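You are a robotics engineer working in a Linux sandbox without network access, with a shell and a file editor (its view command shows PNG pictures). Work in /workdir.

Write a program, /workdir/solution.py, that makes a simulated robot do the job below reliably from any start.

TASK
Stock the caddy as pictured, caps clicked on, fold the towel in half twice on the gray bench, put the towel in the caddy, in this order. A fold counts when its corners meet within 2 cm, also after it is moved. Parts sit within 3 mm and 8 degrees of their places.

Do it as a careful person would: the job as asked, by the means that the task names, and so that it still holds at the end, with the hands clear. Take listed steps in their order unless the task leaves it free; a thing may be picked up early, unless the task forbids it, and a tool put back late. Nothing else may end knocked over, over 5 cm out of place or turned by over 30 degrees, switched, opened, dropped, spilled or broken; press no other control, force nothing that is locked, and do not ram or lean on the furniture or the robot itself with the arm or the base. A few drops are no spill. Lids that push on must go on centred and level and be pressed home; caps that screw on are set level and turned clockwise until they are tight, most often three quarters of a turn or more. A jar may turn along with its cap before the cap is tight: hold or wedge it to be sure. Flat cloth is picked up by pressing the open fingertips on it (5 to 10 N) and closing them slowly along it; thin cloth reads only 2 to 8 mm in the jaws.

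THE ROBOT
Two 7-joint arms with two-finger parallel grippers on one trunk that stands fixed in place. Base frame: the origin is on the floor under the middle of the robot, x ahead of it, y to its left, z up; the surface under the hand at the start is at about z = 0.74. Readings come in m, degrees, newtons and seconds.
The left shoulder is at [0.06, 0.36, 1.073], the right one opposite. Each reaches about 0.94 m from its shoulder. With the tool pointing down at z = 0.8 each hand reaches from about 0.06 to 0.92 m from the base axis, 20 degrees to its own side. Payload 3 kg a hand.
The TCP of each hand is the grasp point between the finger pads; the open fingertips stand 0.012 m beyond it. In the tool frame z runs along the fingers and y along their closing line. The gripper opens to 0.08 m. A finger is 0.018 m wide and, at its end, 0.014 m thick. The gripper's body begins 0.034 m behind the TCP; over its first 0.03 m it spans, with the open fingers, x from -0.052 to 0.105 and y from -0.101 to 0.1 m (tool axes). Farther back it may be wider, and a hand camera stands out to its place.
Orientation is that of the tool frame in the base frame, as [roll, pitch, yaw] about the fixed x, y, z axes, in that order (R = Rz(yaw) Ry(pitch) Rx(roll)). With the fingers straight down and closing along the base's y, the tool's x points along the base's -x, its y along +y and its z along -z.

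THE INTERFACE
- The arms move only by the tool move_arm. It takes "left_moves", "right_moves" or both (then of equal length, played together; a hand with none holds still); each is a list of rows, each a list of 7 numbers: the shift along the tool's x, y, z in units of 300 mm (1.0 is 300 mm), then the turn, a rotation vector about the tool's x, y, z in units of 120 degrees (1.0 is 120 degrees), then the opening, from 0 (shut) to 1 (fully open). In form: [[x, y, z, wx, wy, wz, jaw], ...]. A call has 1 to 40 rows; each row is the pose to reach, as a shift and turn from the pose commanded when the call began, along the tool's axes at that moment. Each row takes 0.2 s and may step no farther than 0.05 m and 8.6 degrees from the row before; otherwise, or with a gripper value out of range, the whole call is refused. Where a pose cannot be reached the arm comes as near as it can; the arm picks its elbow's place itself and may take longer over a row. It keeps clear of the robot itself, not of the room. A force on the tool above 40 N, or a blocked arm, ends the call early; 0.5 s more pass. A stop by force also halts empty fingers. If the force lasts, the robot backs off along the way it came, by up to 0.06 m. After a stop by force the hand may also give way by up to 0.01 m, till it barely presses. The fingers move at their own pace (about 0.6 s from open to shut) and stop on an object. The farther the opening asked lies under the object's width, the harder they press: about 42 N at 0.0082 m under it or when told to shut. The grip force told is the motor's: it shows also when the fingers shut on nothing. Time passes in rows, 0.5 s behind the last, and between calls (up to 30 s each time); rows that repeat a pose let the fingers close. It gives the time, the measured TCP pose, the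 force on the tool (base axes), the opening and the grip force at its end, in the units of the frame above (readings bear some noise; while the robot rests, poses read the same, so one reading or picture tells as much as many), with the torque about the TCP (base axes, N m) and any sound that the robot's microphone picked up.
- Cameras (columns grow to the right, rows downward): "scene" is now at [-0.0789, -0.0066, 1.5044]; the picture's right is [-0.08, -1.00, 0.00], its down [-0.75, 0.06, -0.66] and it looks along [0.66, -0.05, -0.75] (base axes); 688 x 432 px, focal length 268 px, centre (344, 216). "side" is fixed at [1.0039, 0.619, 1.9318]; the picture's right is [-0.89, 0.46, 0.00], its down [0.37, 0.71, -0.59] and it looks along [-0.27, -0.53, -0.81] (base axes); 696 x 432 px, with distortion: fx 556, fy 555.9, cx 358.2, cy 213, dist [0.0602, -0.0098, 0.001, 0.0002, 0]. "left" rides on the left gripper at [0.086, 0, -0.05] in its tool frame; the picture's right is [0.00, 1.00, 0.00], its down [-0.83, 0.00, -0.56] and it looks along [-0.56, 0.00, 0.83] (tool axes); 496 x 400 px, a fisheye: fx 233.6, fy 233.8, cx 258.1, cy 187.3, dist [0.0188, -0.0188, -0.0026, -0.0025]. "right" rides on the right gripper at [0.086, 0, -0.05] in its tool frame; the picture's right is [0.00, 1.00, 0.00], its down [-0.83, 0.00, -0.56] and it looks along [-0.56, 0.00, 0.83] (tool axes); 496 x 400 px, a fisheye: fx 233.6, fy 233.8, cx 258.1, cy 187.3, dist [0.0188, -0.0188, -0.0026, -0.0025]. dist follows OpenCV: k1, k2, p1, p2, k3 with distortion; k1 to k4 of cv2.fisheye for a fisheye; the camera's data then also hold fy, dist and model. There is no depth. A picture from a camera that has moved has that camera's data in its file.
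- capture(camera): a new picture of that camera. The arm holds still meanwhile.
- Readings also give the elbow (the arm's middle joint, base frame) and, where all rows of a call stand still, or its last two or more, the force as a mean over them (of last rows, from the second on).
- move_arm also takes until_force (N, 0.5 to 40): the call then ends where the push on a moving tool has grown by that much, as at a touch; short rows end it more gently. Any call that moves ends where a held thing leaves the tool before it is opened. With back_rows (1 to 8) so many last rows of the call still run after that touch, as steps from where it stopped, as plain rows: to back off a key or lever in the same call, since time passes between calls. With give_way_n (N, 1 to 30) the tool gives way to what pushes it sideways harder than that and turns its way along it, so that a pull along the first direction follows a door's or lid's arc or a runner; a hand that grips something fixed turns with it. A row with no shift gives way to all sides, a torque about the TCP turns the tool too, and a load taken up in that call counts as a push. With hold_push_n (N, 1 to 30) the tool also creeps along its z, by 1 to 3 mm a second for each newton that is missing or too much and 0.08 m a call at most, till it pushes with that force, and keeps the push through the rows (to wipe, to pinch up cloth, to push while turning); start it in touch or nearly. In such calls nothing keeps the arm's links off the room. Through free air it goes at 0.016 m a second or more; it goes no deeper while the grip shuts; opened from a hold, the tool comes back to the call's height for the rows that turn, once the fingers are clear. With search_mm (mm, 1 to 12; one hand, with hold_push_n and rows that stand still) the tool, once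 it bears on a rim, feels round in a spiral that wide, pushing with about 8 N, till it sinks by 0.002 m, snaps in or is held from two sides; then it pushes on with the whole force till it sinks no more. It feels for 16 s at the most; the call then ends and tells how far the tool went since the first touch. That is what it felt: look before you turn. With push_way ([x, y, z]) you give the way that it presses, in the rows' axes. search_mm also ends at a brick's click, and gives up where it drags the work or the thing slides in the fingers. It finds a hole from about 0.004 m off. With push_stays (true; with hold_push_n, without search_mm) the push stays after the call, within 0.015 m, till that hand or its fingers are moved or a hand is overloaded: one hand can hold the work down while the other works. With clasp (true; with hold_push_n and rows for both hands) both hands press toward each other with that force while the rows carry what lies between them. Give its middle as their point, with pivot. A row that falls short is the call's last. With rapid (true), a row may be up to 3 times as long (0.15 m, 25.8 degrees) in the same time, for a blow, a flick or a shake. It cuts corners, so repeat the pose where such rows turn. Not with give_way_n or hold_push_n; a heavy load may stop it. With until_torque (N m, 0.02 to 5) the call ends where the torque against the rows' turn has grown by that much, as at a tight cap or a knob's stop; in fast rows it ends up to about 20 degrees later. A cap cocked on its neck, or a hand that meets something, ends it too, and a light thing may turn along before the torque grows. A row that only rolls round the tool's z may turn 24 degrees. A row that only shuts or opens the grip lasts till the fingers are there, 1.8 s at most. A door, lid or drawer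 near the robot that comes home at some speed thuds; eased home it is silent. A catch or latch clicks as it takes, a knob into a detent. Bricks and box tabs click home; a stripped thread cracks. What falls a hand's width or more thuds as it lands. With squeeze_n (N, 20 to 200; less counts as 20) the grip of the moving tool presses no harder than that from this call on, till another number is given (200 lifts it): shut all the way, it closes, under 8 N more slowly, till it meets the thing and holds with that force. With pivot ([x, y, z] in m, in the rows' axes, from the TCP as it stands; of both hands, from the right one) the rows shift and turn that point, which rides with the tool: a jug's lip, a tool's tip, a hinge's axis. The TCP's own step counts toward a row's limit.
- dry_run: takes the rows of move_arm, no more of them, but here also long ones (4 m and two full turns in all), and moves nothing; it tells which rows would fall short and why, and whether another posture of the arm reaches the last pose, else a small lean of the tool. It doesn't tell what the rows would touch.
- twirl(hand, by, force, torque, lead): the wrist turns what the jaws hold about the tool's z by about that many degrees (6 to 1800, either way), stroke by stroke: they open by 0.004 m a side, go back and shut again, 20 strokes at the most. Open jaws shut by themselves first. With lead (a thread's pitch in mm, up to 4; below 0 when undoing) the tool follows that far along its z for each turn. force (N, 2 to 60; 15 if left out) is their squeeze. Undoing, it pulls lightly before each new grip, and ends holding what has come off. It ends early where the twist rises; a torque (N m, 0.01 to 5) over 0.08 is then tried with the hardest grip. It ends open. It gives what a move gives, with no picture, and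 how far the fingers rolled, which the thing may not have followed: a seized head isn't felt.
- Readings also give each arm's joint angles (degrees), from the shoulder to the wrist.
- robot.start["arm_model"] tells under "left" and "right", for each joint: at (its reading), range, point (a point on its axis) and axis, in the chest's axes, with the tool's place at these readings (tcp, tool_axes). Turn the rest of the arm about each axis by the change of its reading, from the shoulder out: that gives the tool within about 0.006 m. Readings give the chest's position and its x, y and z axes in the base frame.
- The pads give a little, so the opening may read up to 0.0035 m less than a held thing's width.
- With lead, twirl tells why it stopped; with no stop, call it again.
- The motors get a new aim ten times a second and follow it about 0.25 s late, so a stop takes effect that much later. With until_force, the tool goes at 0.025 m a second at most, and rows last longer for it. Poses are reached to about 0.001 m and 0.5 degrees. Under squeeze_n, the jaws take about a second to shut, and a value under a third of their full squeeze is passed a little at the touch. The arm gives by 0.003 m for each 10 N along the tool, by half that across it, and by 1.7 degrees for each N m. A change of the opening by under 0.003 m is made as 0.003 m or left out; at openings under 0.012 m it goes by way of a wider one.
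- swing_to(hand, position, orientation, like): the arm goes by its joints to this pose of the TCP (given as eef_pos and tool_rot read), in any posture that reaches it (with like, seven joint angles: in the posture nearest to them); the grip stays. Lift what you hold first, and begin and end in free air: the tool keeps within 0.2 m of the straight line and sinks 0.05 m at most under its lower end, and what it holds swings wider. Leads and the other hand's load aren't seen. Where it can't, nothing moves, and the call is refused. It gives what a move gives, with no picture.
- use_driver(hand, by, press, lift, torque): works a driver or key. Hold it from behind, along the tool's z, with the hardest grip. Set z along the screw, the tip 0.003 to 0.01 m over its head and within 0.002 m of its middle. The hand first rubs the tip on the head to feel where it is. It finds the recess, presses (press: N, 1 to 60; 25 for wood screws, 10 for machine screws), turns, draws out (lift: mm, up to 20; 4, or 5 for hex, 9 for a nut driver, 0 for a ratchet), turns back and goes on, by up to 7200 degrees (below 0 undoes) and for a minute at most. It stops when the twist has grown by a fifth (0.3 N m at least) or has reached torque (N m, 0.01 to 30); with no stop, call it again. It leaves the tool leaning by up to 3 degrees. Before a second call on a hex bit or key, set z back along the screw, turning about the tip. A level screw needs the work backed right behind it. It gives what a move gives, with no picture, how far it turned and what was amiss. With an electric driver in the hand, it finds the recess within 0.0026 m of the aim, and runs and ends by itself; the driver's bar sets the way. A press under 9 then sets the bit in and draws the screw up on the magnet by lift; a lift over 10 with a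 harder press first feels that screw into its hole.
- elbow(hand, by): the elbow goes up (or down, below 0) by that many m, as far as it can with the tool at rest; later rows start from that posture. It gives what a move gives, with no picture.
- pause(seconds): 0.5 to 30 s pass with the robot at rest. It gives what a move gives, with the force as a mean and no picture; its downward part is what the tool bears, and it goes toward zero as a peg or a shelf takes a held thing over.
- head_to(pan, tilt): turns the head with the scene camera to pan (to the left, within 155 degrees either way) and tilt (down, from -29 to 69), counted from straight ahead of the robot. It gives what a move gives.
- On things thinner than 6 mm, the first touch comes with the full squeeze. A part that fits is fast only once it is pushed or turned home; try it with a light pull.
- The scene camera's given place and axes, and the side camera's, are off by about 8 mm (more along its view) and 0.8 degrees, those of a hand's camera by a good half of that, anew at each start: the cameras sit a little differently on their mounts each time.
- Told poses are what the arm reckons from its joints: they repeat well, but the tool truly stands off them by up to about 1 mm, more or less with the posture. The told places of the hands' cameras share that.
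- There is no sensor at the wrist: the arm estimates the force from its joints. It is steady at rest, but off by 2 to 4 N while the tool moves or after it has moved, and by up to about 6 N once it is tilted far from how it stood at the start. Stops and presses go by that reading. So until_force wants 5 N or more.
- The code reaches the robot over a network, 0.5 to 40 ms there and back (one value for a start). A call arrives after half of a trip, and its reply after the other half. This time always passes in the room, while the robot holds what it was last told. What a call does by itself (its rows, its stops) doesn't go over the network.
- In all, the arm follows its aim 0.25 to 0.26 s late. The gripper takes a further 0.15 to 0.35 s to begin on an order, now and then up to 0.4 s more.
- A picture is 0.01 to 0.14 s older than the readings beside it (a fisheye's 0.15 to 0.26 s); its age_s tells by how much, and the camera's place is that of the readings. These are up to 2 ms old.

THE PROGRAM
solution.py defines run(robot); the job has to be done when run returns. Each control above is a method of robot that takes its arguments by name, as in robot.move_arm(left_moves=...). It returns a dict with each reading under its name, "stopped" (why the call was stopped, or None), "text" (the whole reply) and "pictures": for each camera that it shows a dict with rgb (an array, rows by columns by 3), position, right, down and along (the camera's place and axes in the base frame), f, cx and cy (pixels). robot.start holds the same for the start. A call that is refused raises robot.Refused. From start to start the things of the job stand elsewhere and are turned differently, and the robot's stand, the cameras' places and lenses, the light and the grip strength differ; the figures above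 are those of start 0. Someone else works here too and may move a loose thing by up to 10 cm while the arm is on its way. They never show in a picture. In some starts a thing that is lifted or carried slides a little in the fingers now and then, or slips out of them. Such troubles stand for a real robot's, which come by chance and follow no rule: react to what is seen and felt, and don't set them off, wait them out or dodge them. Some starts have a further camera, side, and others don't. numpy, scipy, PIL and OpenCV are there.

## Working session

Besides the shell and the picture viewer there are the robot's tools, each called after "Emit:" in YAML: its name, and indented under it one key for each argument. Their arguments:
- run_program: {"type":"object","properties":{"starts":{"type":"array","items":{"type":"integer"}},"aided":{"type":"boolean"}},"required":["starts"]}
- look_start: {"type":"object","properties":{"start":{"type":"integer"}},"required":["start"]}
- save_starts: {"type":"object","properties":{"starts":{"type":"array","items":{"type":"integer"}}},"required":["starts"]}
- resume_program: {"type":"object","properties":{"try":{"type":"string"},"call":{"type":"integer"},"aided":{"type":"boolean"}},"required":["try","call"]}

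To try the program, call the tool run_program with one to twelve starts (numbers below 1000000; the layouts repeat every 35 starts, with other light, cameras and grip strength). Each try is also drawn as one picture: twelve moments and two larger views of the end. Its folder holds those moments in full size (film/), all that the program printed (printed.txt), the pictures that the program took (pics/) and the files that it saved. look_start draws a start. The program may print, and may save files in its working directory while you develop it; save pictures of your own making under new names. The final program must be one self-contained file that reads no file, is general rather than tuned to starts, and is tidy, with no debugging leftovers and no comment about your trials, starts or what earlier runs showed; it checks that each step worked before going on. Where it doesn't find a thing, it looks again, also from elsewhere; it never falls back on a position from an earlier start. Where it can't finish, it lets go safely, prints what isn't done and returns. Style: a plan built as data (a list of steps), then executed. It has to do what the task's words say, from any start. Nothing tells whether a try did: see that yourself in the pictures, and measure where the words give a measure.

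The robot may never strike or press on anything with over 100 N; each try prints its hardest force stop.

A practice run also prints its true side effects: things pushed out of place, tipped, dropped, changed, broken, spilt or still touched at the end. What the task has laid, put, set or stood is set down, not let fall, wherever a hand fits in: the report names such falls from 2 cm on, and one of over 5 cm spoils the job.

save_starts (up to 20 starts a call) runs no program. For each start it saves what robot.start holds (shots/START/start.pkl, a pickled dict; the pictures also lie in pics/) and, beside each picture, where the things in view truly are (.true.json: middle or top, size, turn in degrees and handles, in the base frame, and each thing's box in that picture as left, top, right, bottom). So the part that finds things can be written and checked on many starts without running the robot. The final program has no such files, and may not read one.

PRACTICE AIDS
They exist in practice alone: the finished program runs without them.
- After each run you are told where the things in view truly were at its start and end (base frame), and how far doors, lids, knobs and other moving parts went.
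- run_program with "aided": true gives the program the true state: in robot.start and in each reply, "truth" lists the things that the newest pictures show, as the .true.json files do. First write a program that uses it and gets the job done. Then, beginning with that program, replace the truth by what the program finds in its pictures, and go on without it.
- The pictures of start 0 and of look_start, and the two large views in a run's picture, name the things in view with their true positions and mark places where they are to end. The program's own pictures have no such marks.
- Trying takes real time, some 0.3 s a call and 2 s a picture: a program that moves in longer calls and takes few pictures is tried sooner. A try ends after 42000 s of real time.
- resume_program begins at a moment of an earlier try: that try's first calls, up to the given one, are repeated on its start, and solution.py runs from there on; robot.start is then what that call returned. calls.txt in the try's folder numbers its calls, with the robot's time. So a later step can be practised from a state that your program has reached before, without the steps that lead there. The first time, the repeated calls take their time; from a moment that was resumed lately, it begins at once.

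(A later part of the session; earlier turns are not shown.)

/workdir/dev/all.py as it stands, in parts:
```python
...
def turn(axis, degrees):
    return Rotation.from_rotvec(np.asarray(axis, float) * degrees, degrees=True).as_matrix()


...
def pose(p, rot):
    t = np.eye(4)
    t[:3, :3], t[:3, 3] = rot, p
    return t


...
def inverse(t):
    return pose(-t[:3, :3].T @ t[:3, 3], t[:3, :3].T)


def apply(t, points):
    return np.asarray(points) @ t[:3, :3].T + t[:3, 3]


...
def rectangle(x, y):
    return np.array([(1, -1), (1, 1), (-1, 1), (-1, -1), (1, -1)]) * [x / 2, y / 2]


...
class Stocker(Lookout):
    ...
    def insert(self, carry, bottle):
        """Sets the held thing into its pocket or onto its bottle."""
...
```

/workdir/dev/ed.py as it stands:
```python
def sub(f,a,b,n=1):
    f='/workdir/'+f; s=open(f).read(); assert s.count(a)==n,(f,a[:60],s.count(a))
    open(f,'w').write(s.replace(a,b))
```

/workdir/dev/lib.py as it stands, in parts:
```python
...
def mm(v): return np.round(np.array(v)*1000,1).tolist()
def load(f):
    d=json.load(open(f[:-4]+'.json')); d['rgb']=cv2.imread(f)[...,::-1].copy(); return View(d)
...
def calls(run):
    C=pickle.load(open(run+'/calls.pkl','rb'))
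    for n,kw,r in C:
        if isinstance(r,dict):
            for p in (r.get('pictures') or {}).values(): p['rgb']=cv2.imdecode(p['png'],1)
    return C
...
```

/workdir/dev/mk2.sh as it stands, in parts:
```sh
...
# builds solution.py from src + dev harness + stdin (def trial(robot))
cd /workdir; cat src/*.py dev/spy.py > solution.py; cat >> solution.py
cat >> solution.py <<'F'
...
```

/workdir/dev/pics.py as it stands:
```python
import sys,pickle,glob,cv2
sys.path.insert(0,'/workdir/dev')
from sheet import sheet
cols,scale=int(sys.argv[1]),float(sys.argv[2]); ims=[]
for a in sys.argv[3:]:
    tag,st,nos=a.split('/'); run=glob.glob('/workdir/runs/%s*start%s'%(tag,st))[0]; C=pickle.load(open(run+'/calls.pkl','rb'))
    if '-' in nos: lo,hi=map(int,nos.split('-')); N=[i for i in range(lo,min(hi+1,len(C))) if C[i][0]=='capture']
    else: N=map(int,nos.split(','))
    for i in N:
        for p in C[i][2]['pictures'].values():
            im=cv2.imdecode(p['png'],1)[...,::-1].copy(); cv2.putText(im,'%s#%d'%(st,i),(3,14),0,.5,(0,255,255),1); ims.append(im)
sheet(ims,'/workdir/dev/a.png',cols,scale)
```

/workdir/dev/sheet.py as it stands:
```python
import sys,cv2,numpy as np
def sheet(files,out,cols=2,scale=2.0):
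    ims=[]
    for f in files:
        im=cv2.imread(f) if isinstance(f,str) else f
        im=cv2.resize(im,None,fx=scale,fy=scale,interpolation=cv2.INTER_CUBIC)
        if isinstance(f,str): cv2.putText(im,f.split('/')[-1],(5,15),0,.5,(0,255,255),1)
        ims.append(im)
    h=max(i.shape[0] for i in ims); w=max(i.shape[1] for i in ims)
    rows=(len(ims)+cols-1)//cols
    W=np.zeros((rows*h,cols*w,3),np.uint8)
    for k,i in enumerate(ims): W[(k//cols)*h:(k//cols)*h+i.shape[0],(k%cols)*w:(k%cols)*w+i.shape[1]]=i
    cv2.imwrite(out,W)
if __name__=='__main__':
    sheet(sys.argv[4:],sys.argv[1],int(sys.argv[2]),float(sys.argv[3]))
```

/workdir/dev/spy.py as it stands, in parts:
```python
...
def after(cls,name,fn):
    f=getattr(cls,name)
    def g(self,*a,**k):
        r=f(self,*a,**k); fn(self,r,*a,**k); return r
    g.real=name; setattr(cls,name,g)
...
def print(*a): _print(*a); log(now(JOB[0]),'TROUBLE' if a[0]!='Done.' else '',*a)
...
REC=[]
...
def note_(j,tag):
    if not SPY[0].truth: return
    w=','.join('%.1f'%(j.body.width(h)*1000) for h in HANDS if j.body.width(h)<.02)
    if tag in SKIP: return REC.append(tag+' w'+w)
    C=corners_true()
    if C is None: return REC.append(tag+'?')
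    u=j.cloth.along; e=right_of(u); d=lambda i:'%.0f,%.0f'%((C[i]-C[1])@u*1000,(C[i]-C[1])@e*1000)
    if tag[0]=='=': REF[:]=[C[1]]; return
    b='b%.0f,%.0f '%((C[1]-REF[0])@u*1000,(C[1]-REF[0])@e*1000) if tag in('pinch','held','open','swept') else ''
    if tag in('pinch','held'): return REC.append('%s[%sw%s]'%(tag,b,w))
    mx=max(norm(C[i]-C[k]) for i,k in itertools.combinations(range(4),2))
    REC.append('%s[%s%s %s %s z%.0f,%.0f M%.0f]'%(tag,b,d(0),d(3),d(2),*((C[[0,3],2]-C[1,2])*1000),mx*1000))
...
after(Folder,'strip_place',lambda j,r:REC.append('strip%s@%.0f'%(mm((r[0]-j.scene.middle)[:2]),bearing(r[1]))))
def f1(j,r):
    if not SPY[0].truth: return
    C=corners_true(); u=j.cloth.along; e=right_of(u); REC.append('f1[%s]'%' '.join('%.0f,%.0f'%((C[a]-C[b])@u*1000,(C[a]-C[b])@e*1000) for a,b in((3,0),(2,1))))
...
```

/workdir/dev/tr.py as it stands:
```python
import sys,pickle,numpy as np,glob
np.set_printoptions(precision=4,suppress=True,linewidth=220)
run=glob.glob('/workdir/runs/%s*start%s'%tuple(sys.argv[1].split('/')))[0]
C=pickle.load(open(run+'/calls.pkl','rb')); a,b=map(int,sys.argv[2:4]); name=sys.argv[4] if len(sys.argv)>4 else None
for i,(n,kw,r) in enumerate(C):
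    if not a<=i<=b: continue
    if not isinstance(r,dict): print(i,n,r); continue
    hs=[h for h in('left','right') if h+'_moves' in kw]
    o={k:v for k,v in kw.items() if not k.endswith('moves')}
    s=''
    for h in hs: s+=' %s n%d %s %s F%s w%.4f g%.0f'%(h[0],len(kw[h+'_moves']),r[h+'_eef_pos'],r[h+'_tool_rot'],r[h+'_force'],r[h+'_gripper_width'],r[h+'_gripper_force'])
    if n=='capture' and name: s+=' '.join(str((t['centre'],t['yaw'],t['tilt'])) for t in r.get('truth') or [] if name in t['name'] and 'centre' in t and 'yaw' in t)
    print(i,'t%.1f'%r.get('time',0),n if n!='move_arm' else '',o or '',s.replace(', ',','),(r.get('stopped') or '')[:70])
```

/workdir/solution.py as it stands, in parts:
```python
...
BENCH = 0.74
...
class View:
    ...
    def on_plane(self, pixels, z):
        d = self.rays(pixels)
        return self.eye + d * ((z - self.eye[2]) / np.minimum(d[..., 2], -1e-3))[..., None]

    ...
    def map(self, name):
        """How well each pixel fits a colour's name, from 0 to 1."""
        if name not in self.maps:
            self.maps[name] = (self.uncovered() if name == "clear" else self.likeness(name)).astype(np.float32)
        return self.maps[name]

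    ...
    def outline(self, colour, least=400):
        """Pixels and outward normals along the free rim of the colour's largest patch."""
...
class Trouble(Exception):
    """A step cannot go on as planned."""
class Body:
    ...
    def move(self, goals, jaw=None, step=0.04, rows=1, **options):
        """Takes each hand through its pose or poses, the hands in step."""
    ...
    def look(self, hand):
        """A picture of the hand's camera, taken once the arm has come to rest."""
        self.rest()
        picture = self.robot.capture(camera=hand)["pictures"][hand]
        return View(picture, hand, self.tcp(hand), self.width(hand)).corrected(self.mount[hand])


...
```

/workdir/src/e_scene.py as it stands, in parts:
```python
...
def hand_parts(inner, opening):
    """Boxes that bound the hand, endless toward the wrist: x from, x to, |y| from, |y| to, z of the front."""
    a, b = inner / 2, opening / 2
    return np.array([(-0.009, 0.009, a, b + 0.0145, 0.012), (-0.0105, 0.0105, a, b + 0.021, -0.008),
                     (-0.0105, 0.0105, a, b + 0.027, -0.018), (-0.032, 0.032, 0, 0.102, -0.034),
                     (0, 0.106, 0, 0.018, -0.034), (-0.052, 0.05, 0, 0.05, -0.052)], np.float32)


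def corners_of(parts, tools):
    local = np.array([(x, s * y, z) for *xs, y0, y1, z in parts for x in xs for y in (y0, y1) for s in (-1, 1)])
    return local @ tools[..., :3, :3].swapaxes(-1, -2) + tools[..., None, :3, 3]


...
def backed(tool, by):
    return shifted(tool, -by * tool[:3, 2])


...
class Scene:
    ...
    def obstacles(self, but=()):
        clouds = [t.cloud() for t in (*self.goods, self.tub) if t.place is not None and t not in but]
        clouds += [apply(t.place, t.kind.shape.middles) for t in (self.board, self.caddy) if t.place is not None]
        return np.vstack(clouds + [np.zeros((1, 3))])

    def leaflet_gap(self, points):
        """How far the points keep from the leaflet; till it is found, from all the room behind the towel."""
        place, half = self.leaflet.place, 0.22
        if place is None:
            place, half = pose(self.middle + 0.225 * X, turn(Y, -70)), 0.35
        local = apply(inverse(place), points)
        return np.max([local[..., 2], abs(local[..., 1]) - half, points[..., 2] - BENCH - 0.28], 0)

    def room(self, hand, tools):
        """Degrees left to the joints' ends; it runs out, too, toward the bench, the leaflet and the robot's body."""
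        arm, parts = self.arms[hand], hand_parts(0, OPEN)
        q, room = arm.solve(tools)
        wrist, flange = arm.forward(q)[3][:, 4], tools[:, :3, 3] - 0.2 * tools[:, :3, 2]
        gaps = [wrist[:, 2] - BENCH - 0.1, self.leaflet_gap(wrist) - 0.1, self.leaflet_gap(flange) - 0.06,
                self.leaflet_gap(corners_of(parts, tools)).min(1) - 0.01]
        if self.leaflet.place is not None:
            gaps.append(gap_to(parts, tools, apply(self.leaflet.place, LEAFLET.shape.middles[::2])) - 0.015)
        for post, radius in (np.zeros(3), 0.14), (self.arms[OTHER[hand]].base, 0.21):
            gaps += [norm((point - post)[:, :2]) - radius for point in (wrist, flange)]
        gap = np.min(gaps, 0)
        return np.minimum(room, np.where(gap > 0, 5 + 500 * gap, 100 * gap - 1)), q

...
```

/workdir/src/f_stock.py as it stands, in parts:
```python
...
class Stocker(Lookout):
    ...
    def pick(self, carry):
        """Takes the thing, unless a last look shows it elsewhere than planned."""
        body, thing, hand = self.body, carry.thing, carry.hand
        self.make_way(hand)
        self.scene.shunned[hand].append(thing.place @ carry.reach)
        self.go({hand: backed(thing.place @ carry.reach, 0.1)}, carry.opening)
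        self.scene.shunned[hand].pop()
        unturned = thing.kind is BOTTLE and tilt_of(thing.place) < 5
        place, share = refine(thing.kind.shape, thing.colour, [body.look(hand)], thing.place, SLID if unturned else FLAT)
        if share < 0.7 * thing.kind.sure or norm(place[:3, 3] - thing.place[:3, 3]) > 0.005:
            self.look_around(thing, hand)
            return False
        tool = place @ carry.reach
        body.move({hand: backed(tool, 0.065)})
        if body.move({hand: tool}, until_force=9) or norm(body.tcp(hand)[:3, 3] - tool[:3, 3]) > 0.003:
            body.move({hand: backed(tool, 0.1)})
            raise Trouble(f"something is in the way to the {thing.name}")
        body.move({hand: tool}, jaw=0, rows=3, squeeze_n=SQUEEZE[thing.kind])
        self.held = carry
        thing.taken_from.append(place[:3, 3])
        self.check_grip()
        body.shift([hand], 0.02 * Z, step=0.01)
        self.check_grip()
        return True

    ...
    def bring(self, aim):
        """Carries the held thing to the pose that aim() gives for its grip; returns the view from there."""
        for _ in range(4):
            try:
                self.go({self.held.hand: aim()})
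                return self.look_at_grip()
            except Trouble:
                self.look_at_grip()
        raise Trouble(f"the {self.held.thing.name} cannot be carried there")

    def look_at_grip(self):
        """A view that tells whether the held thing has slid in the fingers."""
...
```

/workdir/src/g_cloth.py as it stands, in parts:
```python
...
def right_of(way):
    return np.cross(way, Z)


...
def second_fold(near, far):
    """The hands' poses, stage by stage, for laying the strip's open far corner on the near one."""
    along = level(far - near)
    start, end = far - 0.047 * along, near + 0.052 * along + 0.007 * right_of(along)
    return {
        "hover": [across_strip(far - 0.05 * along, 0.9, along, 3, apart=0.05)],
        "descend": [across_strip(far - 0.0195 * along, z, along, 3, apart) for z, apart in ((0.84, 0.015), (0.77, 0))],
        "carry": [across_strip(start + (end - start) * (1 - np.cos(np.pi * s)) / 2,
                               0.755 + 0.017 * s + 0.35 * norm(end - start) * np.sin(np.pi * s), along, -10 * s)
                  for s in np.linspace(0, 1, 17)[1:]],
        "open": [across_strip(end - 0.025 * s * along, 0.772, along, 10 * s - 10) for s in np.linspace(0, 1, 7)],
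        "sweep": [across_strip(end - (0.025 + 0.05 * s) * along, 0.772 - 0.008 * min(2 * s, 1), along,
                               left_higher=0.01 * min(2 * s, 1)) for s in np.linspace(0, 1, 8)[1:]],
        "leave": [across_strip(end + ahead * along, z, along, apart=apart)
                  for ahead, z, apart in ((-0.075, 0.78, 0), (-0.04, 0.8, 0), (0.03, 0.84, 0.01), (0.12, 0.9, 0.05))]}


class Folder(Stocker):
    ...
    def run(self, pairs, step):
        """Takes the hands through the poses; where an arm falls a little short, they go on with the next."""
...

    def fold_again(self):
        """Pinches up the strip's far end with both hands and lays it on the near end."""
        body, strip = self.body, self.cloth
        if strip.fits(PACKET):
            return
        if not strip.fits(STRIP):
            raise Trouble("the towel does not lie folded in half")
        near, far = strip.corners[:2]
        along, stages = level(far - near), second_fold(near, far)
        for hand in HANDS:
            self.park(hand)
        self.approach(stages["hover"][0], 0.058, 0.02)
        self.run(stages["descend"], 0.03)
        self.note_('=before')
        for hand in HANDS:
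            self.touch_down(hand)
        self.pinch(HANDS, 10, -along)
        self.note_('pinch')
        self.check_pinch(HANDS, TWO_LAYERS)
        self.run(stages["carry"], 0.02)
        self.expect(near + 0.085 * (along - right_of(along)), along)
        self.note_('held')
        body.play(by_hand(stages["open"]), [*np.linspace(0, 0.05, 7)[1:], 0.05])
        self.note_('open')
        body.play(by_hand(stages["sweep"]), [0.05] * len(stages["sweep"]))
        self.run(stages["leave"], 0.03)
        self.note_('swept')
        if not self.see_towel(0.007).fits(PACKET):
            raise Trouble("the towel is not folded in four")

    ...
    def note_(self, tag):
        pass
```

```bash
cd /workdir && grep -v "grip g\|follow_caddy\|insert q\|LABEL\|TOUCH; $" runs/059_start13/log.txt | sed -n 1,48p | cut -c1-260
```

```text
#31 t33 SURVEY polish bottle e[-1.6,-0.5,0.2] t0/0 y0±180 | cleaner bottle e[-1.1,-0.4,0.2] t0/0 y-0±180 | first cap e[-0.9,0.4,-0.3] t0/0 | second cap e[-1.3,-0.4,-0.3] t0/0 | red block e[-1.3,0.3,0.3] t90/90 | blue block e[-1.6,-0.0,-0.5] t0/0 | caddy e[-0.7
#40 t60   around polish bottle e[-1.6,-0.3,0.2] t0/0 y-0 ±0
#40 t60 PLAN polish bottle right LAST lean 10>10 goal tilt 0 open 22 at [0.0, 0.0, 16.5]
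    #46 pick q0.63 d[1.4,0.4,0.0] 0.1° polish bottle e[-0.2,0.1,0.2] t0/0 y-0
#60 t95 PROBES 2 push 0 True high 0.7
#62 t98   let go
    #65 check_seat q0.55 d[-0.8,-0.3,-0.1] 0.1° polish bottle e[-1.3,1.4,-0.1] t0/0 y-4
#74 t122   around cleaner bottle e[0.2,0.2,0.2] t0/0 y1 ±0
#74 t122 PLAN cleaner bottle right LAST lean 10>10 goal tilt 0 open 22 at [0.0, 0.0, 16.5]
    #77 pick q0.54 d[-1.0,0.6,-0.0] 0.0° cleaner bottle e[-0.8,0.8,0.2] t0/0 y1
#91 t154   let go
    #94 check_seat q0.49 d[-1.8,6.1,-0.0] 0.1° cleaner bottle e[-1.9,5.4,-0.4] t0/0 y1
    #100 check_seat q0.59 d[-0.7,0.9,-0.1] 0.1° cleaner bottle e[-0.3,0.4,-0.2] t0/0 y1
#106 t180   around first cap e[0.1,0.7,-0.3] t0/0 ±0
#106 t180 PLAN first cap right LAST lean 5>5 goal tilt 0 open 8 at [0.6, 0.2, 7.0]
    #109 pick q0.84 d[0.6,-0.1,0.0] 0.1° first cap e[0.7,0.6,-0.3] t0/0
#112 t193 TROUBLE cap the polish bottle: something is in the way to the first cap
#145 t234 SURVEY polish bottle e[-0.3,0.9,0.4] t0/0 y-4±0 | cleaner bottle e[-0.2,-0.6,0.3] t0/0 y1±0 | first cap e[-1.0,0.4,-0.1] t0/0 | second cap e[-1.3,-0.2,-0.1] t0/0 | red block e[-1.3,0.3,0.3] t90/90 | blue block e[-1.6,-0.0,-0.3] t0/0 | caddy e[-0.7,0.
#154 t257   around first cap e[0.2,0.6,-0.1] t0/0 ±0
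#154 t257 PLAN first cap right LAST lean 5>5 goal tilt 0 open 8 at [0.6, 0.2, 7.0]
    #157 pick q0.79 d[0.2,-0.3,-0.0] 0.8° first cap e[0.4,0.4,-0.1] t0/0
#160 t270 TROUBLE cap the polish bottle: something is in the way to the first cap
#192 t311 SURVEY polish bottle e[-0.2,1.2,0.0] t0/0 y-4±0 | cleaner bottle e[-0.1,-0.3,-0.0] t0/0 y1±0 | first cap e[-1.0,0.4,0.2] t0/0 | second cap e[-1.4,-0.3,0.2] t0/0 | red block e[-1.3,0.2,0.3] t90/90 | blue block e[-1.6,-0.1,-0.0] t0/0 | caddy e[-0.6,0.8
#201 t335   around first cap e[0.2,0.5,0.2] t0/0 ±0
#201 t335 PLAN first cap right LAST lean 5>5 goal tilt 0 open 10 at [-0.6, 0.0, 7.0]
    #204 pick q0.81 d[-0.1,-0.2,-0.0] 0.2° first cap e[0.1,0.3,0.2] t0/0
  #217 t364 move_arm heard: snap
#219 t368   let go
#228 t383   around second cap e[-1.1,-0.0,0.2] t0/0 ±0
#228 t383 PLAN second cap right LAST lean 5>5 goal tilt 0 open 13 at [-0.2, 0.6, 7.0]
    #234 pick q0.83 d[0.7,1.0,-0.1] 1.8° first cap e[-0.4,1.0,0.1] t0/0
  #247 t418 move_arm heard: snap
#249 t422   let go
#249 t422 PLAN red block left set_down lean 45>45 goal tilt 0 open 8 at [-0.0, -4.9, 16.9]
    #255 pick q0.95 d[-0.4,-0.9,-0.2] 0.4° red block e[-1.8,-0.8,0.1] t90/90
#266 t450   let go
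#272 t464   around red block e[-0.6,-0.4,-0.0] t0/180 ±0
#272 t464 PLAN red block right LAST lean 10>10 goal tilt 0 open 22 at [-0.3, 0.0, 14.0]
    #276 pick q0.96 d[0.7,0.6,-0.0] 0.1° red block e[0.1,0.1,-0.0] t0/180
  #281 t483 move_arm stopped in row 5 (right hand): the held thing left the tool
#283 t484 TROUBLE stock the red block: the red block is not in the grip
#315 t521 SURVEY polish bottle e[-0.0,1.0,1.7] t0/0 y-5±0 | cleaner bottle e[-0.0,-0.5,1.5] t0/0 y1±0 | first cap e[-1.3,0.9,1.0] t0/0 | second cap e[-0.0,0.1,0.8] t0/0 | red block e[0.2,-0.4,-0.2] t0/0 | blue block e[-1.6,-0.0,0.3] t0/0 | caddy e[-0.6,0.7,0.6
#315 t521 PLAN red block right LAST lean 10>10 goal tilt 0 open 10 at [-1.2, 0.0, 18.9]
    #321 pick q0.96 d[0.3,0.5,-0.2] 1.3° red block e[0.5,0.2,-0.4] t0/0
#335 t562   let go
    #338 check_seat q0.60 d[-0.7,-0.2,0.0] 0.1° red block e[-0.8,0.3,0.6] t0/0
#338 t565 PLAN blue block right LAST lean 0>0 goal tilt 0 open 22 at [0.0, 0.0, 14.0]
    #341 pick q0.95 d[0.8,0.7,0.0] 0.9° blue block e[-0.7,0.7,0.4] t0/0
```

```bash
cd /workdir && python3 dev/tr.py 059/13 107 113 cap| cut -c1-330;python3 dev/tr.py 059/13 157 160 cap | cut -c1-330; python3 dev/tr.py 059/13 204 208 cap | cut -c1-330; python3 dev/pics.py 3 0.8 059/13/103,106,109,154,157,204
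```

```text
107 t185.9    r n18 [0.3375,0.1481,0.8665] [179.7,-4.9,-170.3] F[0.6,-0.7,0.1] w0.0350 g0 
108 t186.9 pause {'seconds': 0.5}  
109 t0.0 capture {'camera': 'right'} ([0.435,0.202,0.76],160.0,0) ([0.328,0.145,0.76],169.0,0) 
110 t188.1    r n2 [0.3349,0.1466,0.8313] [-179.9,-5.1,-170.2] F[0.1,-0.2,0.3] w0.0350 g0 
111 t191.4  {'until_force': 9}  r n3 [0.3296,0.1461,0.7715] [179.9,-5.1,-169.9] F[-0.9,-1.7,1.5] w0.0350 g0 stopped in row 3 (right hand): the force on the tool changed by as muc
112 t192.6    r n3 [0.3378,0.1465,0.8662] [179.9,-5.1,-169.9] F[-0.2,-1.2,-0.6] w0.0350 g0 
113 t193.8    r n3 [0.3374,0.1468,0.9299] [179.9,-5.1,-169.9] F[-0.3,-1.0,0.4] w0.0350 g0 
157 t0.0 capture {'camera': 'right'} ([0.435,0.202,0.76],160.0,0) ([0.328,0.145,0.76],169.0,0) 
158 t265.6    r n2 [0.3349,0.1456,0.8313] [-179.8,-5.3,-173.2] F[0.7,-0.6,-0.6] w0.0350 g0 
159 t269.0  {'until_force': 9}  r n3 [0.3294,0.1463,0.7711] [179.8,-4.9,-173.1] F[0.1,-1.4,1.9] w0.0350 g0 stopped in row 3 (right hand): the force on the tool changed by as muc
160 t270.1    r n3 [0.3384,0.1452,0.8659] [-179.9,-5.1,-173.1] F[1.1,-0.6,-0.3] w0.0350 g0 
204 t0.0 capture {'camera': 'right'} ([0.435,0.202,0.76],160.0,0) ([0.328,0.145,0.76],169.0,0) 
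205 t343.4    r n2 [0.3219,0.1461,0.8317] [179.8,5.0,177.2] F[-0.7,-0.2,-1.0] w0.0357 g0 
206 t346.4  {'until_force': 9}  r n3 [0.3272,0.1451,0.7673] [179.8,5.0,177.2] F[-0.1,-1.2,-0.3] w0.0357 g0 
207 t347.6  {'squeeze_n': 200}  r n3 [0.3282,0.1458,0.7673] [179.8,5.0,177.2] F[-1.3,-1.1,0.4] w0.0251 g34 
208 t348.7    r n3 [0.3283,0.1455,0.7871] [-179.7,4.9,177.3] F[-0.7,-1.2,-0.1] w0.0251 g34 
```

View /workdir/dev/a.png

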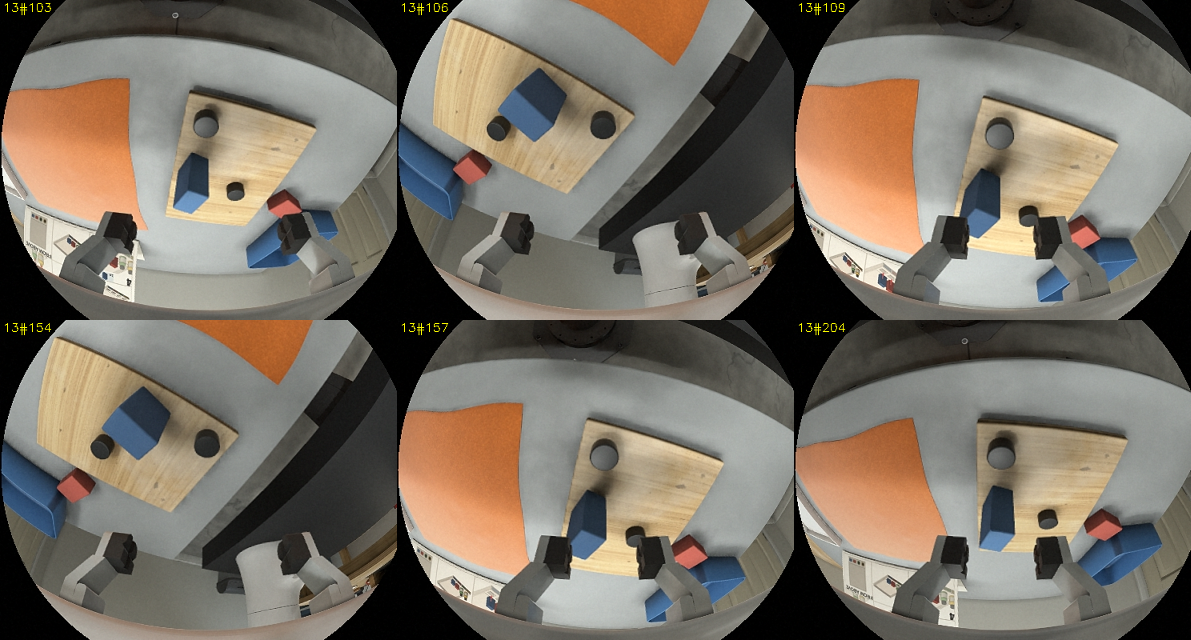

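```bash
cd /workdir && python3 - <<'E'
exec(open('/workdir/dev/lib.py').read())
C=pickle.load(open('/workdir/runs/059_start13/calls.pkl','rb'))
for i,j in((111,109),(159,157),(206,204)):
    t=[t for t in C[j][2]['truth'] if t['name']=='blue buffing block'][0]; print(t['centre'],t['yaw'])
    r=C[i][2]; T=pose(r['right_eef_pos'],Rotation.from_euler('xyz',r['right_tool_rot'],degrees=True).as_matrix())
    P=pose(t['centre'],turn(Z,t['yaw']))
    top=apply(P,np.insert(rectangle(.0396,.0246)[:4],2,.0298,1)); print(mm(apply(inverse(T),top)), r['right_wrist_torque'])
E
```

```text
[0.397, 0.137, 0.782] 156.0
[[-51.5, 0.6, -45.1], [-37.7, -19.8, -43.9], [-70.4, -42.0, -46.8], [-84.1, -21.6, -48.0]] [-0.06, -0.18, 0.01]
[0.397, 0.137, 0.782] 156.0
[[-51.6, 3.5, -45.3], [-39.1, -17.6, -44.3], [-72.9, -37.9, -47.2], [-85.5, -16.8, -48.2]] [0.01, -0.08, -0.11]
[0.397, 0.137, 0.782] 156.0
[[-59.8, 14.1, -39.4], [-50.9, -8.8, -40.2], [-87.7, -23.2, -37.1], [-96.5, -0.2, -36.2]] [-0.05, -0.1, -0.04]
```

```bash
cd /workdir && cp -r src dev/src_059 && python3 - <<'E'
exec(open('/workdir/dev/ed.py').read())
sub('src/e_scene.py',"(-0.052, 0.05, 0, 0.05, -0.052)]","(-0.052, 0.05, 0, 0.05, -0.04)]",1)
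sub('src/e_scene.py','''it runs out, too, toward the bench, the leaflet and the robot's body."""''','''it runs out, too, toward the bench, what stands on it and the robot's body."""''',1)
sub('src/e_scene.py','''        gaps = [wrist[:, 2] - BENCH - 0.1, self.leaflet_gap(wrist) - 0.1, self.leaflet_gap(flange) - 0.06,
                self.leaflet_gap(corners_of(parts, tools)).min(1) - 0.01]
''','''        things = spatial.cKDTree(self.obstacles())
        gaps = [wrist[:, 2] - BENCH - 0.1, self.leaflet_gap(corners_of(parts, tools)).min(1) - 0.01]
        for point, radius in (wrist, 0.1), (flange, 0.06):
            gaps += [self.leaflet_gap(point) - radius, things.query(point, distance_upper_bound=0.2)[0] - radius]
''',1)
sub('src/f_stock.py','''            body.move({hand: backed(tool, 0.1)})
            raise Trouble(f"something is in the way''','''            body.move({hand: backed(tool, 0.1)})
            self.scene.shunned[hand].append(tool)
            raise Trouble(f"something is in the way''',1)
sub('src/f_stock.py','''            except Trouble:
                self.look_at_grip()
''','''            except Trouble as trouble:
                self.look_at_grip()
                if "blocked" in str(trouble):
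                    break
''',1)
sub('src/g_cloth.py','''        self.run(stages["carry"], 0.02)
''','''        self.run(stages["carry"][:10], 0.02)
        near = near + along * self.creep(near, along)
        self.note_('mid')
        stages = second_fold(near, far)
        self.run(stages["carry"][10:], 0.02)
''',1)
sub('src/g_cloth.py','''    def fold_again(self):''','''    def creep(self, corner, along):
        """How far the strip's end by this corner has moved along since the outline was taken."""
        view, ends = self.body.look("right"), []
        for rim in self.cloth.rim, view.on_plane(view.outline("orange")[0], self.cloth.middle[2]):
            ahead, inward = (rim - corner) @ along, (corner - rim) @ right_of(along)
            ends.append(ahead[(abs(ahead) < 0.03) & (abs(inward - 0.05) < 0.035)])
        return np.median(ends[1]) - np.median(ends[0]) if min(map(len, ends)) > 10 else 0.0

    def fold_again(self):''',1)
sub('src/g_cloth.py',"near + 0.052 * along","near + 0.048 * along",1)
s=open('dev/spy.py').read()
s=s.replace("if tag in('pinch','held','open','swept')","if tag in('pinch','held','open','swept','mid')").replace("if tag in('pinch','held'): return","if tag in('pinch','held','mid'): return")
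s=s.replace("def f1(j,r):","after(Folder,'creep',lambda j,r,*a:REC.append('creep%.0f'%(r*1000)))\ndef f1(j,r):")
open('dev/spy.py','w').write(s)
E
cat dev/mk2.sh; dev/full.sh; python3 -c "import ast;ast.parse(open('/workdir/solution.py').read())"; tail -22 solution.py
```

```text
#!/bin/bash
# builds solution.py from src + dev harness + stdin (def trial(robot))
cd /workdir; cat src/*.py dev/spy.py > solution.py; cat >> solution.py
cat >> solution.py <<'F'
def run(robot):
    spy=Spy(robot); SPY.append(spy); t=time.process_time()
    try: trial(spy)
    except Exception: log(traceback.format_exc()[-900:])
    log('R',start_no(),*REC); log('END calls',len(spy.calls),'cpu %.0f'%(time.process_time()-t)); spy.save()
F
python -c "import ast;ast.parse(open('/workdir/solution.py').read())"
after(Folder,'strip_place',lambda j,r:REC.append('strip%s@%.0f'%(mm((r[0]-j.scene.middle)[:2]),bearing(r[1]))))
after(Folder,'creep',lambda j,r,*a:REC.append('creep%.0f'%(r*1000)))
def f1(j,r):
    if not SPY[0].truth: return
    C=corners_true(); u=j.cloth.along; e=right_of(u); REC.append('f1[%s]'%' '.join('%.0f,%.0f'%((C[a]-C[b])@u*1000,(C[a]-C[b])@e*1000) for a,b in((3,0),(2,1))))
after(Folder,'fold_once',f1)
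PLAN=[(w,getattr(Folder,f.__name__ if f.__name__!='g' else f.real),*a) for w,f,*a in PLAN]
LAY={22:(.47,-.27),32:(.47,-.22),8:(.47,-.17),28:(.47,-.17),13:(.47,-.12),18:(.47,-.12),33:(.47,-.07),12:(.52,-.27),24:(.52,-.27),1:(.52,-.22),6:(.52,-.22),16:(.52,-.22),31:(.52,-.22),17:(.52,-.12),21:(.52,-.07),30:(.52,-.07),23:(.57,-.27),25:(.57,-.27),4:(.57,-.22),19:(.57,-.22),26:(.57,-.22),27:(.57,-.22),2:(.57,-.17),5:(.57,-.17),9:(.57,-.17),10:(.57,-.17),14:(.57,-.17),20:(.57,-.07),7:(.62,-.12),11:(.62,-.12),15:(.62,-.12),3:(.67,-.17),34:(.67,-.17),0:(.67,-.12),29:(.67,-.07)}
def resumed(r,no,first):
    w=Folder(r); S=w.scene; S.middle=np.array([*LAY[no%35],BENCH]); S.towel.place=pose(S.middle+.001*Z,UPRIGHT)
    S.caddy.place=pose(S.middle+(-.018,-.33,.012),UPRIGHT)
    for t,b in zip(S.goods,(None,None,S.goods[0],S.goods[1],None,None)):
        t.place=w.seat_of(t,b); t.seat=inverse(S.caddy.place)@t.place
    for h in HANDS: w.body.rise(h,.93)
    w.survey(); k=[s[0] for s in PLAN].index(first)
    undone=list(itertools.dropwhile(lambda step:carry_out(w,*step),PLAN[k:])); print('Not done' if undone else 'Done.')
def trial(r): _run(r)
def run(robot):
    spy=Spy(robot); SPY.append(spy); t=time.process_time()
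    try: trial(spy)
    except Exception: log(traceback.format_exc()[-900:])
    log('R',start_no(),*REC); log('END calls',len(spy.calls),'cpu %.0f'%(time.process_time()-t)); spy.save()
```

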